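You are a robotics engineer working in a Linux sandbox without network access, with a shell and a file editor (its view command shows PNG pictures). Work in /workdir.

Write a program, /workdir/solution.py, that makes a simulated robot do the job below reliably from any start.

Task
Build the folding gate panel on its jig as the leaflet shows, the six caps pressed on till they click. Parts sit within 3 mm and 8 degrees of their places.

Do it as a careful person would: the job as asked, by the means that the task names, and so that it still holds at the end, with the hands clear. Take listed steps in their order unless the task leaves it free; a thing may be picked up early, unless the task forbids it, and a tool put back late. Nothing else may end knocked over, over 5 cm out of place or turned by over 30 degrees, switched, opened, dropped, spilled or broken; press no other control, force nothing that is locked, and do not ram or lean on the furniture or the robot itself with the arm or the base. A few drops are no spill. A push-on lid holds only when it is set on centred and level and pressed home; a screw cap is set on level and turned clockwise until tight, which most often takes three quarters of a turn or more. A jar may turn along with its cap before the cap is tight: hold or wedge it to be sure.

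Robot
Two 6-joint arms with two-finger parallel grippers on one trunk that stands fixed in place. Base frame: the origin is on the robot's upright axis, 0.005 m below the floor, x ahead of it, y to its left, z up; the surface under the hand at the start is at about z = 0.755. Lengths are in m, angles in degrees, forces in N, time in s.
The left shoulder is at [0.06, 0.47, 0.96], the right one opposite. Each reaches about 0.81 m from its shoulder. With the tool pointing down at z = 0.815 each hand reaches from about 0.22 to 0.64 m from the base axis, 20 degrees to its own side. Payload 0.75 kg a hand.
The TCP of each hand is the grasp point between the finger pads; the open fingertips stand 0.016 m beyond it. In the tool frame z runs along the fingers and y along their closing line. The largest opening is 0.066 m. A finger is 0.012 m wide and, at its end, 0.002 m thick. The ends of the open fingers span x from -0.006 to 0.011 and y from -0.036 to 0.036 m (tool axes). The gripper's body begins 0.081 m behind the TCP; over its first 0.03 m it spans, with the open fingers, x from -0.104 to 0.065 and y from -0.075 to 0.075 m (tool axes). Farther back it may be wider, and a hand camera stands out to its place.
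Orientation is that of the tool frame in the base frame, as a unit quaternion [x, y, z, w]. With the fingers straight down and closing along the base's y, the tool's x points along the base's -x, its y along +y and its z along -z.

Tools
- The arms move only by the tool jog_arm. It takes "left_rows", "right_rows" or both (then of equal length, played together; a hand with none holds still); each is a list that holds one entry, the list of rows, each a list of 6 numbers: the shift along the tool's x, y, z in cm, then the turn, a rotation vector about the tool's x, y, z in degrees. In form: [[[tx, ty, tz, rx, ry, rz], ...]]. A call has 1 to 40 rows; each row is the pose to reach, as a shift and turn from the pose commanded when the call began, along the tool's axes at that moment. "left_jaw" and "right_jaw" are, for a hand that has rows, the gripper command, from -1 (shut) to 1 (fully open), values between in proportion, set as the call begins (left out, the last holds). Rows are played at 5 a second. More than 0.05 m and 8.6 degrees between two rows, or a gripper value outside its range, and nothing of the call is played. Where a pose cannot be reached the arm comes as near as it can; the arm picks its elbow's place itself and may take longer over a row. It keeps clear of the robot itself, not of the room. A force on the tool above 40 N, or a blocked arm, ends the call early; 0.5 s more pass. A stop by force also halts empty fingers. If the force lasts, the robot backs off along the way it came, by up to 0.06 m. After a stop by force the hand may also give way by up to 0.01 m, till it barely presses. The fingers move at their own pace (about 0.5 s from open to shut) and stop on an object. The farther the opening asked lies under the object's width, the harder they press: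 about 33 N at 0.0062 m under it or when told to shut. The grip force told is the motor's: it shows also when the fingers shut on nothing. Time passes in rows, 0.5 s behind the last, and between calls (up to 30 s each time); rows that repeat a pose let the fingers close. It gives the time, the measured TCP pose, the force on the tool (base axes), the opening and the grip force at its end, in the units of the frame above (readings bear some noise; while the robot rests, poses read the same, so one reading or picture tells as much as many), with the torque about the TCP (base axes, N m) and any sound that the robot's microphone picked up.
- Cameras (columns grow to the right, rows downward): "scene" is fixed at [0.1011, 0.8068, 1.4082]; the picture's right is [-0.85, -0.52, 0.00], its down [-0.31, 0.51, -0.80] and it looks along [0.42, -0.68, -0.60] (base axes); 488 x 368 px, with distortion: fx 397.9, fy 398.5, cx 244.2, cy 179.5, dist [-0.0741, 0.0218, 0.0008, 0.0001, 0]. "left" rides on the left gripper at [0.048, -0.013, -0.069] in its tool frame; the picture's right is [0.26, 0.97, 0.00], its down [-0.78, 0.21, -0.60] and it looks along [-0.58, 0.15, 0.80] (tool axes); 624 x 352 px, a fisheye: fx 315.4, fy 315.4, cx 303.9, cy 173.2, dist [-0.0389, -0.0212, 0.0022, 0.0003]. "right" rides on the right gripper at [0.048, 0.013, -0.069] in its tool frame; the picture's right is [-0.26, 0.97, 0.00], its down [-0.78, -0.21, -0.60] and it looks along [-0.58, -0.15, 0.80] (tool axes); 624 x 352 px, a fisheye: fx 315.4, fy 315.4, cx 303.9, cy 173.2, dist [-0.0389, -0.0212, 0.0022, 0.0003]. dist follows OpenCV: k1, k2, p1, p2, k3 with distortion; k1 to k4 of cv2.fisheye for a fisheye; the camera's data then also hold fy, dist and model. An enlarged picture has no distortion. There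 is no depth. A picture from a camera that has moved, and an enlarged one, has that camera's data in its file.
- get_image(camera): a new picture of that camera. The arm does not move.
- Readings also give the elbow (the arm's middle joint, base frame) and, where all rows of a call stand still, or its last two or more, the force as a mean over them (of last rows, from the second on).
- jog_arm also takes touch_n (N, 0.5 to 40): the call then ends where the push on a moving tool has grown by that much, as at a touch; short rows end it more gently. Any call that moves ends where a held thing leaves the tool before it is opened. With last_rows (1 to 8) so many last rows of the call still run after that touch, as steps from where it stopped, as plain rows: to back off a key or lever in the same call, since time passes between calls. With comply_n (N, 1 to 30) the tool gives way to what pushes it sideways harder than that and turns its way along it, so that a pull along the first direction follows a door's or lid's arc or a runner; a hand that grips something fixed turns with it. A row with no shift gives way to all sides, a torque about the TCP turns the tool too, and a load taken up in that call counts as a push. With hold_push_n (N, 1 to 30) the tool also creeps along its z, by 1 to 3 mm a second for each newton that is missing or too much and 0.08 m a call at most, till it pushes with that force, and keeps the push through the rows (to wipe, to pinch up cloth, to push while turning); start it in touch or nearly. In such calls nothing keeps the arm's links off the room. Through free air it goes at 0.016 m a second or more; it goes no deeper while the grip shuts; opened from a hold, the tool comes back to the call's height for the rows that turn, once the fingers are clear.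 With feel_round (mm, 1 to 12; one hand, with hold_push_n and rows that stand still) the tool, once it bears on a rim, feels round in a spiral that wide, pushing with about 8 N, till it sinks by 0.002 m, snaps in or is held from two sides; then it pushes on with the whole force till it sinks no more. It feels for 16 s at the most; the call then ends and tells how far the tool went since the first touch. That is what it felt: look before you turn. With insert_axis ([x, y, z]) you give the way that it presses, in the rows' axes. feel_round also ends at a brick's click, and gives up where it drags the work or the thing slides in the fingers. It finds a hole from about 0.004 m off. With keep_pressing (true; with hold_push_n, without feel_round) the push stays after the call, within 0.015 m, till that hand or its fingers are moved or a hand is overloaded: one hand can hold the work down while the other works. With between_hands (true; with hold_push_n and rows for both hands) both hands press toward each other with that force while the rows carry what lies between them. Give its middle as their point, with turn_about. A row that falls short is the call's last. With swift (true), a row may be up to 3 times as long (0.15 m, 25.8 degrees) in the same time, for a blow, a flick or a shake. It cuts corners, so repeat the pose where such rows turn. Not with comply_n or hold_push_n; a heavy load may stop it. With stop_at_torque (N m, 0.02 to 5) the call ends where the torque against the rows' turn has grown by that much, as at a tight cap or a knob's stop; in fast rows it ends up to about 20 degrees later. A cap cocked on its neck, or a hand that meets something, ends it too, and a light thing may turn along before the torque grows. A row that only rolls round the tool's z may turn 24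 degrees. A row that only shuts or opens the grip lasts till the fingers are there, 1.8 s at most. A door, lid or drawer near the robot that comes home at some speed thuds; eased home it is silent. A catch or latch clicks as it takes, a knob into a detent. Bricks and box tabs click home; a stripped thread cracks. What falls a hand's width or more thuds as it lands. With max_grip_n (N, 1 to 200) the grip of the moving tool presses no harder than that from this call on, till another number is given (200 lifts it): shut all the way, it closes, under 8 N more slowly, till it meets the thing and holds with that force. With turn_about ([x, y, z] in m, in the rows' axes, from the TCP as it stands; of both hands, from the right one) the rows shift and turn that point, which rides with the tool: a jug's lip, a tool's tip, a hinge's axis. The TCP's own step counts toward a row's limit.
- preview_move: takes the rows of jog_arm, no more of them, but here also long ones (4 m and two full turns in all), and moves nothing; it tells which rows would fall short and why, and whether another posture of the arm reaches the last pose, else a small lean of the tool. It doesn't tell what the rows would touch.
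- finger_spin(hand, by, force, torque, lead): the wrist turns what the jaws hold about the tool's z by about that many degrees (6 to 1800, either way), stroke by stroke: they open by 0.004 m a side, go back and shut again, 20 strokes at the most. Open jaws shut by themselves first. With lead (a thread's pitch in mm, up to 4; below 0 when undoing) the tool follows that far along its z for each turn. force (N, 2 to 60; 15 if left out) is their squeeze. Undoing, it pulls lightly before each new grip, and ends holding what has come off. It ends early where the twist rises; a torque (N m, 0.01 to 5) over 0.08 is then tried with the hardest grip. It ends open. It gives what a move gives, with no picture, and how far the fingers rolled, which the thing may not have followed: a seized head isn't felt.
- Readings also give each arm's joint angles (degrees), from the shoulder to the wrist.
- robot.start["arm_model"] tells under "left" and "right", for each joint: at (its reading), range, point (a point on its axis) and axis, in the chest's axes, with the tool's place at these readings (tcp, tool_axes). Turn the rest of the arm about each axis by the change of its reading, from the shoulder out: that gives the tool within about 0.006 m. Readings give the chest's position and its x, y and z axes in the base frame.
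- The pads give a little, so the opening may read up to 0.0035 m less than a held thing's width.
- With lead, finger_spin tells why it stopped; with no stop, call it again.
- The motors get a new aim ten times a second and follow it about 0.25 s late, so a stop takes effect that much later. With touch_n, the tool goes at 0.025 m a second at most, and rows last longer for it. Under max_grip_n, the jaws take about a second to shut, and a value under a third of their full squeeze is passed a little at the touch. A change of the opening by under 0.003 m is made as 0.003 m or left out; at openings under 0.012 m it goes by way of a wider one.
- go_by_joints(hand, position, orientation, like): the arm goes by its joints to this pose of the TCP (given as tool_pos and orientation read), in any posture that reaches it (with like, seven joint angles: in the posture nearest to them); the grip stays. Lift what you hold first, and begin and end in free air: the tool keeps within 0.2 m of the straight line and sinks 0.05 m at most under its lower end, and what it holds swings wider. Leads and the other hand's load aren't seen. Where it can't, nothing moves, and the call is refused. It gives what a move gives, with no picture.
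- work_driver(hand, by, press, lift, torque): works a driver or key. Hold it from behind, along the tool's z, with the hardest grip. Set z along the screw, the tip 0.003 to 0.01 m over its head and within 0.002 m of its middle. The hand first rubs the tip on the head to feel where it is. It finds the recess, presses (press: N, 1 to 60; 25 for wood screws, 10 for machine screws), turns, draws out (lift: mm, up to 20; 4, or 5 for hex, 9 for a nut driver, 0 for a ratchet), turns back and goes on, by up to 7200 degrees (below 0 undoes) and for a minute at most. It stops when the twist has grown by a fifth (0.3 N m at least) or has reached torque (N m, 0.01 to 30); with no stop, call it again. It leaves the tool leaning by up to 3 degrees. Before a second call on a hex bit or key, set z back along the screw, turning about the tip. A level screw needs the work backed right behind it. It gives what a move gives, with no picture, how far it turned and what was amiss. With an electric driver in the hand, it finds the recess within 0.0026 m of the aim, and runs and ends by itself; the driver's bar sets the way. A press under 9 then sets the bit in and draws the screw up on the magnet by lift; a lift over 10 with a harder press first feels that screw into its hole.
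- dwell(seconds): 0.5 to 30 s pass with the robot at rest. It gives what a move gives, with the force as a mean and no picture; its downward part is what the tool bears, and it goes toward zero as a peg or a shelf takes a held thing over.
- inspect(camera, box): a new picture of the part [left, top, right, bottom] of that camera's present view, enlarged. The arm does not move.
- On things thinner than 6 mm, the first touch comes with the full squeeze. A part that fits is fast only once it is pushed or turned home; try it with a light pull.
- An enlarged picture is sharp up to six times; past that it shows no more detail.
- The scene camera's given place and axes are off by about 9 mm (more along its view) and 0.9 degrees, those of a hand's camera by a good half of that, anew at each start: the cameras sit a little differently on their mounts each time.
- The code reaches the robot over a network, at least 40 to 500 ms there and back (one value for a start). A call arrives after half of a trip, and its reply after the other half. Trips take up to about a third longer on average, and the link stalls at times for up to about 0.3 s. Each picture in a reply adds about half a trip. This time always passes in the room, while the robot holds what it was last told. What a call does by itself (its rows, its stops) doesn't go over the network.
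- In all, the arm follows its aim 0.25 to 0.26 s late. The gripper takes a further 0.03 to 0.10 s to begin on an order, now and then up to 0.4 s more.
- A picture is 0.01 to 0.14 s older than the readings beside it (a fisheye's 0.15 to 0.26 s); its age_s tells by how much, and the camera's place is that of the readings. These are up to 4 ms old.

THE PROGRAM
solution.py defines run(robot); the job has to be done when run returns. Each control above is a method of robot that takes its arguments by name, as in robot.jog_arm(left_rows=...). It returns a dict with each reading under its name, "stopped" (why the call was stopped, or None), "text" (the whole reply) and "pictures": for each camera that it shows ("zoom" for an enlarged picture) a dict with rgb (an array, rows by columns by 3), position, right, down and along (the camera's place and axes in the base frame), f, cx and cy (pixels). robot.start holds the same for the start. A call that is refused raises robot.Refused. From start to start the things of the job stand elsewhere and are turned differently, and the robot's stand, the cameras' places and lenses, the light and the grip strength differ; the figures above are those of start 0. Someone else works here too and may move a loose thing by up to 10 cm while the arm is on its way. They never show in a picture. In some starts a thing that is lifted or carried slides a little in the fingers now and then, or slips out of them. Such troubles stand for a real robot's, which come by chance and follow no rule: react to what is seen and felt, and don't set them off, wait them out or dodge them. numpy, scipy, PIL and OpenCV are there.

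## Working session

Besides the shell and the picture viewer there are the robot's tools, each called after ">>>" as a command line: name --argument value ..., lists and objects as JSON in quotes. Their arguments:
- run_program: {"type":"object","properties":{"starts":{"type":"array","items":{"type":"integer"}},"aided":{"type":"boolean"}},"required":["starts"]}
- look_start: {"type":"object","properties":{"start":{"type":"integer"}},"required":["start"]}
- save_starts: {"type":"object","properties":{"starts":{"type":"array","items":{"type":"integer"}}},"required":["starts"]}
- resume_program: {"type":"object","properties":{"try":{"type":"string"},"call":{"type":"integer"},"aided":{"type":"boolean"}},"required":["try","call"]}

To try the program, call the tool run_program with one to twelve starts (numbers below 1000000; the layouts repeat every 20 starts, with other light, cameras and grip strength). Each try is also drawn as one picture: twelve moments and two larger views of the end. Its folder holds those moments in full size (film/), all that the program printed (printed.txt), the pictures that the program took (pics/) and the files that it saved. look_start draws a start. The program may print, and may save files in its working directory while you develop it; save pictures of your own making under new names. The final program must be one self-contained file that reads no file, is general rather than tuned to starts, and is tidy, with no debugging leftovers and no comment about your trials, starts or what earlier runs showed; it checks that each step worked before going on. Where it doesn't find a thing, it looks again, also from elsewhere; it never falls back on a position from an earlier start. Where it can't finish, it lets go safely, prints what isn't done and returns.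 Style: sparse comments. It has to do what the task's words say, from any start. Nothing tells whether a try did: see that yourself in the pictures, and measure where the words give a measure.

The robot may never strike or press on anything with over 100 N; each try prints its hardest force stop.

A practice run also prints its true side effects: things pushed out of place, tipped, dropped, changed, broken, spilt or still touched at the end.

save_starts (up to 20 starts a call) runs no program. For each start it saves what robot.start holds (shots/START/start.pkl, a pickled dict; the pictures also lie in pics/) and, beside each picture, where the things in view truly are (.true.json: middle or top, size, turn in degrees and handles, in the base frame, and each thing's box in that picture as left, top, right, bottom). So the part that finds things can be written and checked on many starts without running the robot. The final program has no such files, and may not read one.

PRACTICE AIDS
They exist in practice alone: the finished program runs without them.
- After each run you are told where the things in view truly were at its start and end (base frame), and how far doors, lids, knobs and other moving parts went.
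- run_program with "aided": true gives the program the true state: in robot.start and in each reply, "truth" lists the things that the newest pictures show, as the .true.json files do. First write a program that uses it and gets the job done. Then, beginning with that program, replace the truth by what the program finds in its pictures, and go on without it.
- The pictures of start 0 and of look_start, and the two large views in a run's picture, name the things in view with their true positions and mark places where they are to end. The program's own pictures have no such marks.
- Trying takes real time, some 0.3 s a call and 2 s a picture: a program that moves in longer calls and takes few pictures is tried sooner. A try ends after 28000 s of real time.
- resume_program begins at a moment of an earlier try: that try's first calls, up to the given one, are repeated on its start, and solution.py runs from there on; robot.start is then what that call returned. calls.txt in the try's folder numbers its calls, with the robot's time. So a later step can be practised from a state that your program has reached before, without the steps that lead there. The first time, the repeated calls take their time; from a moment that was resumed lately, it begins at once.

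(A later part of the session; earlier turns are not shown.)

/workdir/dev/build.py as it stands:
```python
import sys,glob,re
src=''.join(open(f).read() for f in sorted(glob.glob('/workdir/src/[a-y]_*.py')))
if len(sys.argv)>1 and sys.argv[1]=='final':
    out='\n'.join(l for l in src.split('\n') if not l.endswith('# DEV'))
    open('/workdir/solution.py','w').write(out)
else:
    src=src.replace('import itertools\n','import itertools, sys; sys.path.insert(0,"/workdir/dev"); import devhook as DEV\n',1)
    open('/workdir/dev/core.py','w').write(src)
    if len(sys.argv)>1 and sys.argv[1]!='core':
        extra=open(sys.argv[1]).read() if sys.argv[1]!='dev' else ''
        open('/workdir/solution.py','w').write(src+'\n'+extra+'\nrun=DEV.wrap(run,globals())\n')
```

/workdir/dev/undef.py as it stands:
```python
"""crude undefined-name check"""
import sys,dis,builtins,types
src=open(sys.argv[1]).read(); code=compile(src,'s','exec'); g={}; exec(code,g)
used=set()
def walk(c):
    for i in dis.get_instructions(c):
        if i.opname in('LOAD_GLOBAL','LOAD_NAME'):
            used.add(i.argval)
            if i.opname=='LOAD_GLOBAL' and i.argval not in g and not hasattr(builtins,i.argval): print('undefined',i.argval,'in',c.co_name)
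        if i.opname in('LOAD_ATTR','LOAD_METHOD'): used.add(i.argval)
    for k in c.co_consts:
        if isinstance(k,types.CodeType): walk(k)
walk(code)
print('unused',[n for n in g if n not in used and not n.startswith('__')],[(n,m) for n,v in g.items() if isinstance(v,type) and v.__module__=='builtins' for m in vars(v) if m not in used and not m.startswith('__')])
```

```bash
cd /workdir && cat src/d_map.py
```

```text
# ---------------------------------------------------------------- the bench

TABLE_Z = 755.0
CLEAR = TABLE_Z + 110
TRAYS = ('post tray', 'slat tray')
STOCK = {'slat tray': ('plain slat', 'riveted slat', 'cap'), 'post tray': ('post', 'spacer')}
SIGHTS = (((0, 0), 0), ((-70, -40), 0.7), ((-30, 60), -0.7), ((110, -90), 0.7), ((110, 90), -0.7),
          ((-130, 140), 0), ((-130, -140), 0))
PARTS = {'post': 3, 'riveted slat': 2, 'plain slat': 2, 'spacer': 4, 'cap': 6}


def motion(jig, other):
    """From one pose of the jig to another, the short way round."""
    return min([other.pose @ spin('z', a) @ inv(jig.pose) for a in (0, np.pi)], key=lambda T: abs(yaw_of(T)))


class Relief:
    """Heights of some bodies on a 1 mm grid."""

    CORNER = np.array([-200.0, -1300.0])

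    def __init__(self, bodies, margin=0):
        self.grid = np.full((1300, 2600), TABLE_Z, np.float32)
        clouds = [apply(body.pose, solid.points) for body in bodies for solid in body.solids]
        for cloud in sorted(clouds, key=lambda c: c[:, 2].max()):
            corners = (cloud[:, :2] - self.CORNER)[:, ::-1].round().astype(np.int32)
            cv2.fillConvexPoly(self.grid, cv2.convexHull(np.ascontiguousarray(corners)), cloud[:, 2].max())
        if margin:
            self.grid = cv2.dilate(self.grid, cv2.getStructuringElement(cv2.MORPH_ELLIPSE, (2 * margin + 1,) * 2))

    def under(self, points):
        cells = np.clip((points[..., :2] - self.CORNER).round(), 0, np.subtract(self.grid.shape, 1)).astype(int)
        return self.grid[cells[..., 0], cells[..., 1]]


class Bench:
    """The map of the things on the table, and the two arms that look at them."""

    def __init__(self, robot):
        calibration = Calibration()
        self.arms = [Arm(robot, hand, calibration) for hand in SIDE]
        self.bodies, self.jig = [], None
        self.parked, self.leads, self.surveyed = set(), [], False
        self.daring, self.misfits, self.mishaps = 0.0, 0, []

    def all(self, *kinds):
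        return [body for body in self.bodies if body.kind in kinds or family(body.kind) in kinds]

    def nearest_arm(self, place):
        return min(self.arms, key=lambda arm: norm(SHOULDER[arm.hand][:2] - place[:2]))

    def park(self, arm):
        if arm not in self.parked:
            self.rise(arm)
            rest = backward(arm.hand, tool_pose(320, 440 * SIDE[arm.hand], 1080, 0, 10 * DEG))
            arm.swing(self.route(arm, np.r_[rest[:5], arm.q[5]]))
            self.parked.add(arm)

    def rise(self, arm, lift=None, step=20.0):
        """Lifts the tool straight up, by default clear of all parts, and draws it in where the arm is too short."""
        tool = arm.pose()
        lift = CLEAR - tool[2, 3] if lift is None else lift
        inward = (SHOULDER[arm.hand] - tool[:3, 3])[:2]
        if lift > 15:
            goals = shift(*(np.arange(0, 80, 4)[:, None] * inward / norm(inward)).T, lift) @ tool
            arm.glide(goals[np.minimum(arm.room(goals), -3 * DEG).argmax()], step)

    def travel(self, arm, tool):
        """Takes one arm to a pose above the table, with the other out of its way."""
        for other in self.arms:
            if other is not arm:
                self.park(other)
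        self.parked.discard(arm)
        q = arm.joints(tool)
        if joint_room(arm.hand, q) < -4 * DEG:
            raise Trouble(f'the {arm.hand} arm cannot reach there')
        self.rise(arm, min(CLEAR, tool[2, 3]) - arm.pose()[2, 3])
        arm.swing(self.route(arm, q))

    def route(self, arm, goal):
        """Stops for a move by the joints, drawn in and up as far as the hand and its load need to pass clear."""
        points = np.r_[np.concatenate(PALM), [[0, 0, 16]]]
        if arm.held:
            points = np.r_[points, apply(arm.hold, arm.held.solids[0].points)]
        routes = []
        for share, tucked in itertools.product(np.linspace(0, 1, 7), np.array([[-5, 0], [-25, 10]]) * DEG):
            stops = np.array([arm.q, arm.q, goal, goal])
            stops[1:3, 1:3] += share * (tucked - stops[1:3, 1:3])
            swept = apply(arm.pose(np.r_[np.linspace(stops[1], stops[2], 25), stops[::3]]), points)
            lowest, beyond = swept[..., 2].min(1), intrusion(self, swept, 15) if self.jig else np.zeros(27)
            dip = min(lowest[-2:].min() - 3, TABLE_Z + 90) - lowest.min()
            routes.append((max(0, 3 * dip, beyond.max() - beyond[-2:].max() - 3), stops[1:] if share else [goal]))
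        return min(routes, key=lambda route: route[0])[1]

    def hover(self, arm, place, height, turn=0.0):
        """Puts the camera where it looks down on a place, which it sees best just ahead of the fingers."""
        outward = place[:2] - SHOULDER[arm.hand][:2]
        bearing = np.arctan2(outward[1], outward[0])
        aside, back = [g.ravel() for g in np.meshgrid(np.arange(-90, 91, 10) * DEG, np.arange(0.25 * height, 500, 20))]
        heading = bearing + aside
        tools = tool_pose(place[0] - back * np.cos(heading), place[1] - back * np.sin(heading),
                          TABLE_Z + height - 85, heading, 35 * DEG)
        q = arm.joints(tools)
        cost = (back / 50 + abs(aside - turn) + 0.3 * abs(q - arm.q).max(1) + 100 * (joint_room(arm.hand, q) < 0)
                + (intrusion(self, tools[:, None, :3, 3], 60) if self.jig else 0))
        self.travel(arm, tools[np.nanargmin(cost)])

    def hand(self, arm, traced=False):
        hand = Body('hand', arm.pose(), hand_solids(arm.opening, traced))
        hand.rides = not traced
        return hand

    def look(self, arm, reach=0.0, views=None):
        """Corrects the arm's pose, the map and the hold on a part by new pictures. Tells whether they fit the map."""
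        views = views or arm.views(WIDE, NARROW)
        sought = {body: body.doubt for body in self.bodies if body.doubt.size}
        camera, doubt = arm.pose() @ arm.mount, arm.camera_doubt()
        good = (self.register(arm, views, camera, doubt, sought, reach)
                or self.register(arm, views, camera, 3 * doubt, sought, 3 * reach))
        if self.jig.edges > 80 and self.jig.detail < 0.42:
            found = self.refind_jig(arm, views, camera, doubt)
            if found is not None:
                good = self.register(arm, views, found, 0.3 * doubt, sought, reach)
        for body in self.bodies:
            body.loosen(0)
        self.misfits = 0 if good and not any(board.astray for board in self.all('jig', 'tray')) else self.misfits + 1
        return good

    def look_over(self, arm, views):
        """A look that allows for the trays to have been pushed."""
        trays = [tray.loosen(4) for tray in self.all('tray')]
        good = self.look(arm, 8, views)
        for tray in trays:
            if good and tray.edges > 80 and tray.match < 0.8:
                trials = [Body(tray.kind, tray.pose @ shift(*aside)).loosen(5) for aside in turned([(18, 0)])[::4]]
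                best = self.try_out(arm, views, trials, 15, tray)
                if best and best.edges > 80:
                    tray.pose, tray.match = best.pose, best.match
        return good

    def register(self, arm, views, camera, doubt, sought, reach):
        """One try at fitting the map to the pictures. Only the bodies sought keep their new poses."""
        if arm.held:
            arm.held.pose = camera @ inv(arm.mount) @ arm.hold
        height = max(camera[2, 3] - TABLE_Z, 100)
        reach = max(reach, 3, 1.5 * norm([doubt[0] + height * doubt[4], doubt[1] - height * doubt[3]]))
        before = [body.pose for body in self.bodies]
        for body in self.bodies:
            body.doubt = sought.get(body, body.loosen(0 if body is self.jig else 0.15 if body.slot else 0.7).doubt)
        hand = self.hand(arm)
        hand.pose = camera @ inv(arm.mount)
        found = fit(self.bodies + [hand], camera, doubt, views, reach)
        fixed = [body for body in self.bodies if not body.rides]
        edges, matched = sum(b.edges for b in fixed), sum(b.edges * b.match for b in fixed)
        good = matched > max(20, 0.45 * edges - 50)
        if good:
            arm.found_at(found, min(1.0, matched / 200))
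        if arm.held and arm.held.match > 0.6:
            arm.hold = arm.mount @ inv(found) @ arm.held.pose
        for body, pose in zip(self.bodies, before):
            if not (good and body in sought and body.match > 0.35):
                body.pose = pose
        if arm.held:
            arm.held.pose = arm.pose() @ arm.hold
        DEV.looked(arm, self, 'look', arm.hand[0], 'reach %.0f match %.0f/%.0f jig %.2f %.2f' % (reach, matched, edges, self.jig.match, self.jig.detail), 'cam', untwist(inv(camera) @ found) / [1, 1, 1, DEG, DEG, DEG])  # DEV
        return good

    def refind_jig(self, arm, views, camera, doubt):
        """Seeks the jig by itself, since it may have been pushed. Gives the camera's pose if that fits better."""
        trials = []
        for x, y in ((0, 0), (-12, 0), (12, 0), (0, -12), (0, 12)):
            jig = Body('jig', self.jig.pose @ shift(x, y)).loosen(5)
            hand = self.hand(arm)
            hand.pose = camera @ inv(arm.mount)
            cover = [Body(b.kind, hand.pose @ arm.hold if b.rides else b.pose) for b in self.all(*PARTS)]
            trials.append((jig, fit([jig, hand] + cover, camera, doubt, views, 12, traced=1)))
        jig, found = max(trials, key=lambda trial: trial[0].quality)
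        DEV.say('  jig %.2f %.2f -> %.2f %.2f' % (self.jig.match, self.jig.detail, jig.match, jig.detail), untwist(inv(self.jig.pose) @ jig.pose)[[0, 1, 5]] / [1, 1, DEG])  # DEV
        if jig.quality < max(0.55, self.jig.quality + 0.15):
            return None
        self.move_jig(motion(self.jig, jig))
        return found

    def move_jig(self, moved):
        for body in self.bodies:
            if body is self.jig or body.slot:
                body.pose = moved @ body.pose

    def find_fingers(self, arm, view):
        """Corrects the camera's mount by where the open fingers show. Tells whether they do."""
        trials = []
        for aside in [(0, 0, 0), *turned([(10, 0)])[::3]]:
            hand = self.hand(arm, traced=True)
            camera = fit([hand], hand.pose @ arm.mount @ shift(*aside), np.diag([4] * 3 + [0.004] * 3), [view], 12)
            trials.append((hand.match, inv(hand.pose) @ camera))
        match, mount = max(trials, key=lambda trial: trial[0])
        DEV.say('fingers', match, untwist(inv(arm.mount) @ mount)[:3], arm.white)  # DEV
        if match > 0.6:
            arm.mount = mount
        return match > 0.6

    def get_bearings(self, arm, last_seen):
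        """Finds the jig in the camera of an arm whose pose is only roughly known."""
        arm.set_jaw(66.0)
        side = SIDE[arm.hand]
        places = [last_seen.place] * 3 if last_seen else [[470, 60 * side], [470, 480 * side], [600, 330 * side]]
        for place, turn in zip(places, (0.6 * side, 0.0, -0.6 * side)):
            self.hover(arm, np.array(place, float), 400, turn)
            views = arm.views(WIDE, NARROW, MEDIUM)
            if not self.find_fingers(arm, views[1]):
                continue
            camera = arm.pose() @ arm.mount
            trials = []
            for pose in spot('jig', views[0], camera, [self.hand(arm)], TABLE_Z, camera[:2, 3], 550, 4):
                jig = Body('jig', pose).loosen(30)
                found = fit([jig, self.hand(arm)], camera, arm.camera_doubt(), views[1:], 45)
                trials.append((jig.match * (jig.edges > 150), jig, found))
            DEV.say('jig', [(round(j.match, 2), round(j.edges)) for _, j, _ in trials])  # DEV
            match, jig, found = max(trials, key=lambda t: t[0], default=(0, None, None))
            if match > 0.6:
                if not self.jig:
                    self.jig = jig.loosen(0)
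                    self.bodies.append(jig)
                arm.found_at(motion(jig, self.jig) @ found, 0.5)
                self.look(arm, views=views[1:])
                self.discover_trays(arm, views[::2])
                return True
        return False

    def ready(self, arm):
        if arm.seen_at is None and not self.get_bearings(arm, self.jig):
            raise Trouble(f'the {arm.hand} camera does not find the jig')

    def try_out(self, arm, views, trials, reach, instead=None, handicap=lambda body: 0.05):
        """The one of some trial bodies that can be fitted to the pictures best, if it beats the body it stands for."""
        for body in trials:
            near = [b for b in self.bodies if b is not instead
                    and norm(b.place - body.place) < b.solids[0].radius + body.solids[0].radius + 60]
            fit([body, self.hand(arm)] + near, arm.pose() @ arm.mount, np.zeros((6, 0)), views,
                np.clip(3 * abs(body.doubt).max(), 1.5, reach), traced=1)
        body = max(trials, key=lambda b: b.quality - handicap(b) - 3 / (b.edges + 10))
        DEV.event('try', kind=body.kind, pose=body.pose, all=[(round(b.match, 2), round(b.detail, 2), round(b.edges)) for b in trials])  # DEV
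        if instead: DEV.say('  retry %.2f %.2f' % (instead.match, instead.detail), body.match, body.detail, trials.index(body), body.middle - instead.middle)  # DEV
        if body.match > 0.55 and body.edges > 25 and not (instead and body.quality < instead.quality + handicap(body)):
            return body.loosen(0)
        return None

    def follow(self, arm, part, doubt):
        """Corrects a part's pose by a look; where it fits badly, tries how else it may lie. Tells if it was seen."""
        def unfix(body, scale, upward=0.0):
            if part.rides:
                return body.slacken(arm.pose(), scale * doubt, 0.015 * arm.by_the_pin)
            return body.loosen(scale * doubt, upward * is_bar(part.kind))

        def handicap(body):
            way = untwist(inv(part.pose) @ body.pose)
            far = 0.03 * norm(body.middle - part.middle) + 0.15 * norm(way[3:])
            return 0.08 + min(far, 0.15) if part.rides else 0.05 if is_bar(part.kind) else 0.05 + 0.03 * body.toppled
        views, before = arm.views(WIDE, NARROW), arm.pose() @ arm.hold if part.rides else part.pose
        unfix(part, 1)
        DEV_hold = arm.hold  # DEV
        good = self.look(arm, 2.5 * doubt, views)
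        if min(part.match, part.detail) < (0.59 if is_bar(part.kind) and part.rides else 0.75):
            trials = [unfix(Body(part.kind, before), 0.3), unfix(Body(part.kind, before), 3, 5)]
            trials += [unfix(Body(part.kind, pose), 2 / doubt) for pose in self.other_poses(arm, part)]
            best = self.try_out(arm, views, trials, 12, part, handicap)
            if best:
                part.pose, part.match, part.detail = best.pose, best.match, best.detail
                if part.rides:
                    arm.hold = inv(arm.pose()) @ best.pose
        self.sort_slats(arm, views[1])
        if part.kind == 'cap' and part.match > 0.5 and abs(part.pose[2, 2]) > 0.9 and not part.rides:
            self.sort_cap(arm, views[1], part)
        DEV.say('  %s %.2f %.2f/%d w %.1f' % ('load' if part.rides else 'part', part.match, part.detail, part.edges, arm.opening), untwist(inv(DEV_hold) @ arm.hold if part.rides else inv(before) @ part.pose) / [1, 1, 1, DEG, DEG, DEG])  # DEV
        return (good or part.rides) and part.match > 0.5

    def other_poses(self, arm, part):
        poses = list(part.pose @ shift(y=np.array([-7.0, 7, -14, 14, -22, 22]))) if is_bar(part.kind) else []
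        if part.rides:
            tips = arm.pose() @ shift(*TIPS[0])
            moves = [shift(-4.0), shift(4.0), shift(z=4.0)]
            if part.kind == 'spacer':
                moves += [spin('y', -25 * DEG), spin('y', 25 * DEG)]
            if arm.by_the_pin:
                poses, tips, moves = [], shift(*tips[:3, 3]), spin('z', np.arange(-45, 46, 5) * DEG)
            return poses or tips @ moves @ inv(tips) @ part.pose
        relief = Relief([b for b in self.bodies if b is not part], 3)
        ray = part.middle - apply(arm.pose(), arm.mount[:3, 3])
        for floor in {self.floor(part.kind, shift(*aside) @ part.upright, relief) for aside in turned([(9, 0)])}:
            pose = shift(*ray / ray[2] * (floor - part.upright[2, 3])) @ part.upright
            if self.floor(part.kind, pose, relief) == floor:
                poses += ([pose @ inv(part.upright) @ part.pose] if part.kind == 'post' else
                          [pose, *pose @ on_its_side(part.kind)])
        return poses

    def sort_slats(self, arm, view):
        """Tells the slats apart by the colour of the brass rivet."""
        camera = arm.pose() @ arm.mount
        patch = np.dstack([*np.mgrid[-4:4.1:0.5, -12:12.1:0.5], np.full((17, 49), 8)])
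        for slat in self.spare('slat'):
            pixels = view.pixels(apply(inv(camera) @ slat.pose, patch))
            middle = pixels[::8, 16:33:8].reshape(-1, 2)
            shown = view.shows(middle) & (cast([self.hand(arm)], camera, view.rays(middle))[2] < 0)
            if shown.all() and slat.match > 0.6 and not (arm.held or slat.moves):
                tints = tint(view.colours(pixels))
                brassy = np.sort(tints[..., 1] * (tints[..., 0] > 0), axis=None)[-24]
                DEV.event('rivet', value=brassy, pose=slat.pose)  # DEV
                slat.kind = 'riveted slat' if brassy > 0.12 else 'plain slat'
                slat.solids = SHAPES[slat.kind]

    def sort_cap(self, arm, view, cap):
        """Tells by its dark hole if a cap stands on its head."""
        rings = np.reshape(turned([(1.2, 0), (4.8, 0)]), (2, -1, 3)) + cap.middle + [0, 0, CAP_TOP / 2]
        inner, outer = np.median(view.colours(view.pixels(apply(inv(arm.pose() @ arm.mount), rings))).mean(-1), 1) + 2
        if (inner < 0.55 * outer) != cap.toppled:
            cap.pose = cap.pose @ shift(z=CAP_TOP) @ spin('y', np.pi)

    def sort_post(self, arm, view, post):
        """Tells to which side the pins of a fallen post stick out: they cross all that runs along it."""
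        def pins_seen(pose):
            points = [[[0, y + along, z] for y in (-PIN_Y, PIN_Y) for along in range(-11, 12)] for z in range(19, 29)]
            pixels = view.pixels(apply(inv(arm.pose() @ arm.mount) @ pose, points))
            line = view.colours(pixels).mean((0, 2)).reshape(2, -1)
            ridges = np.median([line[:, 7:-7] - line[:, :-14], line[:, 7:-7] - line[:, 14:], 0 * line[:, 14:]], 0)
            return np.sqrt(abs(ridges).max(1)).sum()
        poses = raised(post.upright, -0.8) @ on_its_side('post')
        DEV.say('  pins', *[pins_seen(pose) for pose in poses])  # DEV
        post.pose = max(poses, key=pins_seen)

    def floor(self, kind, pose, relief):
        """The height at which a part comes to rest there."""
        line = SHAPES[kind][0].points.max(0) * [0.3, 0.9, 0] * np.linspace(-1, 1, 41)[:, None]
        return relief.under(apply(pose, line * is_bar(kind))).max()

    def discover_trays(self, arm, views):
        camera, view = arm.pose() @ arm.mount, views[0]
        face = np.dstack([*np.mgrid[-110:110:4, -110:110:4], np.full((55, 55), 20)])
        for pose in spot('post tray', view, camera, [self.hand(arm)], TABLE_Z, camera[:2, 3],
                         1.6 * (camera[2, 3] - TABLE_Z), 4, self.all('jig', 'tray')):
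            green = likeness(view.colours(view.pixels(apply(inv(camera) @ pose, face))), [GREEN]).mean()
            kinds = [kind for kind in TRAYS if not self.all(kind)
                     and (self.all('post') or (green > 0.04) == (kind == 'post tray'))]
            if kinds and all(norm(b.place - pose[:3, 3]) > 190 for b in self.all('jig', 'tray')):
                trials = [Body(kind, pose @ spin('z', a)).loosen(25) for kind in kinds for a in (0, 90 * DEG)]
                tray = self.try_out(arm, views, trials, 25)
                if tray and tray.match > 0.7 and tray.edges > 60 and self.visible(arm, view, tray) > 0.6:
                    self.bodies.append(tray)

    def visible(self, arm, view, body):
        """The share of a body's top that is in the picture and not behind the hand."""
        camera = arm.pose() @ arm.mount
        grid = np.array(list(itertools.product(np.linspace(-1, 1, 7), np.linspace(-1, 1, 7), [1])))
        pixels = view.pixels(apply(inv(camera) @ body.pose, grid * body.solids[0].points.max(0)))
        return np.mean(view.shows(pixels) & (cast([self.hand(arm)], camera, view.rays(pixels))[2] < 0))

    def coloured(self, arm, view, body):
        """How much of what should show of a body has its colour."""
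        camera, solid = arm.pose() @ arm.mount, body.solids[0]
        grid = np.array(list(itertools.product(np.linspace(-0.8, 0.8, 11), np.linspace(-0.8, 0.8, 21), [1])))
        pixels = view.pixels(apply(inv(camera) @ body.pose, grid * solid.points.max(0)))
        _, stuff, owner = cast(self.bodies + [self.hand(arm)], camera, view.rays(pixels))
        shown = view.shows(pixels) & (owner == self.bodies.index(body)) & (stuff == solid.stuff)
        return likeness(view.colours(pixels[None]), [solid.stuff])[0, shown].sum() / max(shown.sum(), 20)

    def discover(self, arm, views):
        """Adds to the map what the pictures show and it still lacks."""
        camera = arm.pose() @ arm.mount
        eye, hand = camera[:3, 3], self.hand(arm)
        height = eye[2] - TABLE_Z
        if len(self.all('tray')) < 2:
            self.discover_trays(arm, views)
        slats = ['plain slat', 'riveted slat']
        searches = [(['post'], 0, TRAY), (slats, 1, 20.5), (['spacer'], 0, 20.0), (['cap'], 1, TRAY)]
        for kinds, tray, z in [(slats, 1, 0.0)] * self.surveyed + searches:
            relief = Relief([b for b in self.bodies if not b.rides], 3)
            if not self.lacking(*kinds) or not self.all(TRAYS[tray]):
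                continue
            for pose in spot(kinds[0], views[0], camera, [hand], TABLE_Z + z, eye, 1.25 * height, 10):
                if not self.lacking(*kinds) or self.taken(kinds[0], pose):
                    continue
                drops = {round(pose[2, 3] - self.floor(kinds[0], pose, relief), 1)}
                if z and self.all(TRAYS[tray])[0].beyond(pose[:3, 3]) < -8:
                    drops.add(0)
                if min(board.beyond(pose[:3, 3]) for board in self.all('jig', 'tray')) > 0:
                    drops.add(z)
                ray = pose[:3, 3] + [0, 0, SHAPES[kinds[0]][0].middle[2]] - eye
                poses = [shift(*(-ray / ray[2] * drop)) @ pose @ shift(y=along) for drop in drops
                         for along in ((0, -12, 12) if is_bar(kinds[0]) else (0,))]
                body = self.try_out(arm, views, [Body(self.lacking(*kinds)[0], p).loosen(7) for p in poses], 7)
                if body and not self.taken(body.kind, body.pose):
                    self.bodies.append(body)
                    if not self.lacking(*kinds) and not self.surveyed:
                        self.orient_tray(arm, views, body.kind)
        self.sort_slats(arm, views[-1])

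    def orient_tray(self, arm, views, kind):
        """A tray's outline is much the same every way round, but its bars lie lengthways and off its middle."""
        bars = self.all(family(kind))
        for tray in self.all(family(kind) + ' tray'):
            row = level(*np.mean([b.place[:2] for b in bars], axis=0), TABLE_Z, yaw_of(bars[0].pose))
            trials = [Body(tray.kind, row @ spin('z', angle) @ shift(31.5)).loosen(8) for angle in (0, np.pi)]
            best = self.try_out(arm, views, trials, 8, tray, lambda body: -1.0)
            if best and norm(best.place - tray.place) < 30:
                tray.pose = best.pose

    def taken(self, kind, pose):
        """Whether a mapped part is already there."""
        for body in self.all(*PARTS):
            size = body.solids[0].points.max(0)[:2] + (7 if is_bar(kind) else 4)
            if ((abs(apply(inv(body.pose), pose[:3, 3])[:2]) < size).all() and not body.rides
                    and (body.slot is None or family(body.kind) == family(kind))):
                return True
        return False

    def lacking(self, *kinds):
        return [kind for kind in kinds or PARTS if len(self.all(kind)) < PARTS[kind]]

    def spare(self, kind):
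        return [body for body in self.all(kind) if not body.slot]

    def watch(self, place, turn=0.0, height=200.0):
        """Brings the nearest arm's camera over a place, and gives that arm."""
        arm = self.nearest_arm(place)
        self.ready(arm)
        self.hover(arm, place, height, turn)
        return arm

    def inspect(self, place, turn=0.0, height=230.0):
        try:
            arm = self.watch(place, turn, height)
        except Trouble as trouble:
            print(f'Looking elsewhere: {trouble}.')
            return
        if arm.jaw < 66:
            arm.set_jaw(66.0)
        views = arm.views(MEDIUM, NARROW)
        if self.look_over(arm, views):
            self.discover(arm, views)

    def start_afresh(self):
        """Maps the table anew, for when the pictures no longer fit the map. What is fitted stays on the jig."""
        jig, bodies = self.jig, self.bodies
        self.bodies, self.jig, self.misfits = [], None, 0
        if not any(self.get_bearings(arm, jig) for arm in self.arms[::-1]):
            self.bodies, self.jig = bodies, jig
            raise Trouble('the jig is not to be seen')
        self.surveyed = False
        for body in bodies:
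            if body.slot:
                body.pose = motion(jig, self.jig) @ body.pose
                self.bodies.append(body)

    def survey(self, kind):
        """Looks around till the map holds the jig, the trays and a spare part of that kind."""
        if not self.jig or self.misfits > 2:
            self.start_afresh()
        for turn, place in itertools.product((0, 0.9), self.leads):
            if self.lacking():
                self.inspect(place, turn)
        self.leads = []
        bearing = np.arctan2(*self.jig.place[1::-1])
        for angle in (-90, 90, 130, -130, -50, 50):
            if len(self.all('tray')) < 2:
                self.inspect(apply(level(*self.jig.place, bearing + angle * DEG), [280, 0, 0]), height=360)
        if len(self.all('tray')) < 2:
            raise Trouble('a tray is not to be seen')
        for tray, kinds in STOCK.items():
            for offset, turn in SIGHTS[:3]:
                if not self.surveyed and (self.lacking(*kinds) or not turn):
                    self.inspect(self.all(tray)[0].place[:2] + offset, turn)
        self.surveyed = True
        boards = sorted(self.all('jig', 'tray'), key=lambda board: kind not in STOCK.get(board.kind, ()))
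        for board, (offset, turn) in itertools.product(boards, SIGHTS):
            if not self.spare(kind):
                self.inspect(board.place[:2] + offset, turn)
        if not self.spare(kind):
            raise Trouble(f'no spare {kind} is to be seen')


def intrusion(bench, points, margin=0.0):
    """How far each set of points reaches behind the jig, where the leaflet stands, or past the trays' ends."""
    seen = spin('z', -np.arctan2(*bench.jig.place[1::-1]))
    ahead, aside, up = np.moveaxis(apply(seen, points), -1, 0)
    back = apply(seen @ bench.jig.pose, bench.jig.solids[0].points)[:, 0].max()
    depth = np.minimum(ahead - back - 25 + margin - 0.2 * (up - TABLE_Z), 330 - abs(aside))
    ends = [-300, 300] + [apply(seen, tray.place)[1] for tray in bench.all('tray')]
    return np.max([0 * up, depth, aside - max(ends) - 270 + margin, min(ends) - 270 - aside + margin], (0, -1))
```

```bash
cd /workdir && python dev/build.py dev && python dev/undef.py solution.py; rm -rf /tmp/src_047; cp -r src /tmp/src_047; df -h /workdir | tail -1
```

```text
unused [] []
/dev/vda        252G  5.1G   77G   7% /
```

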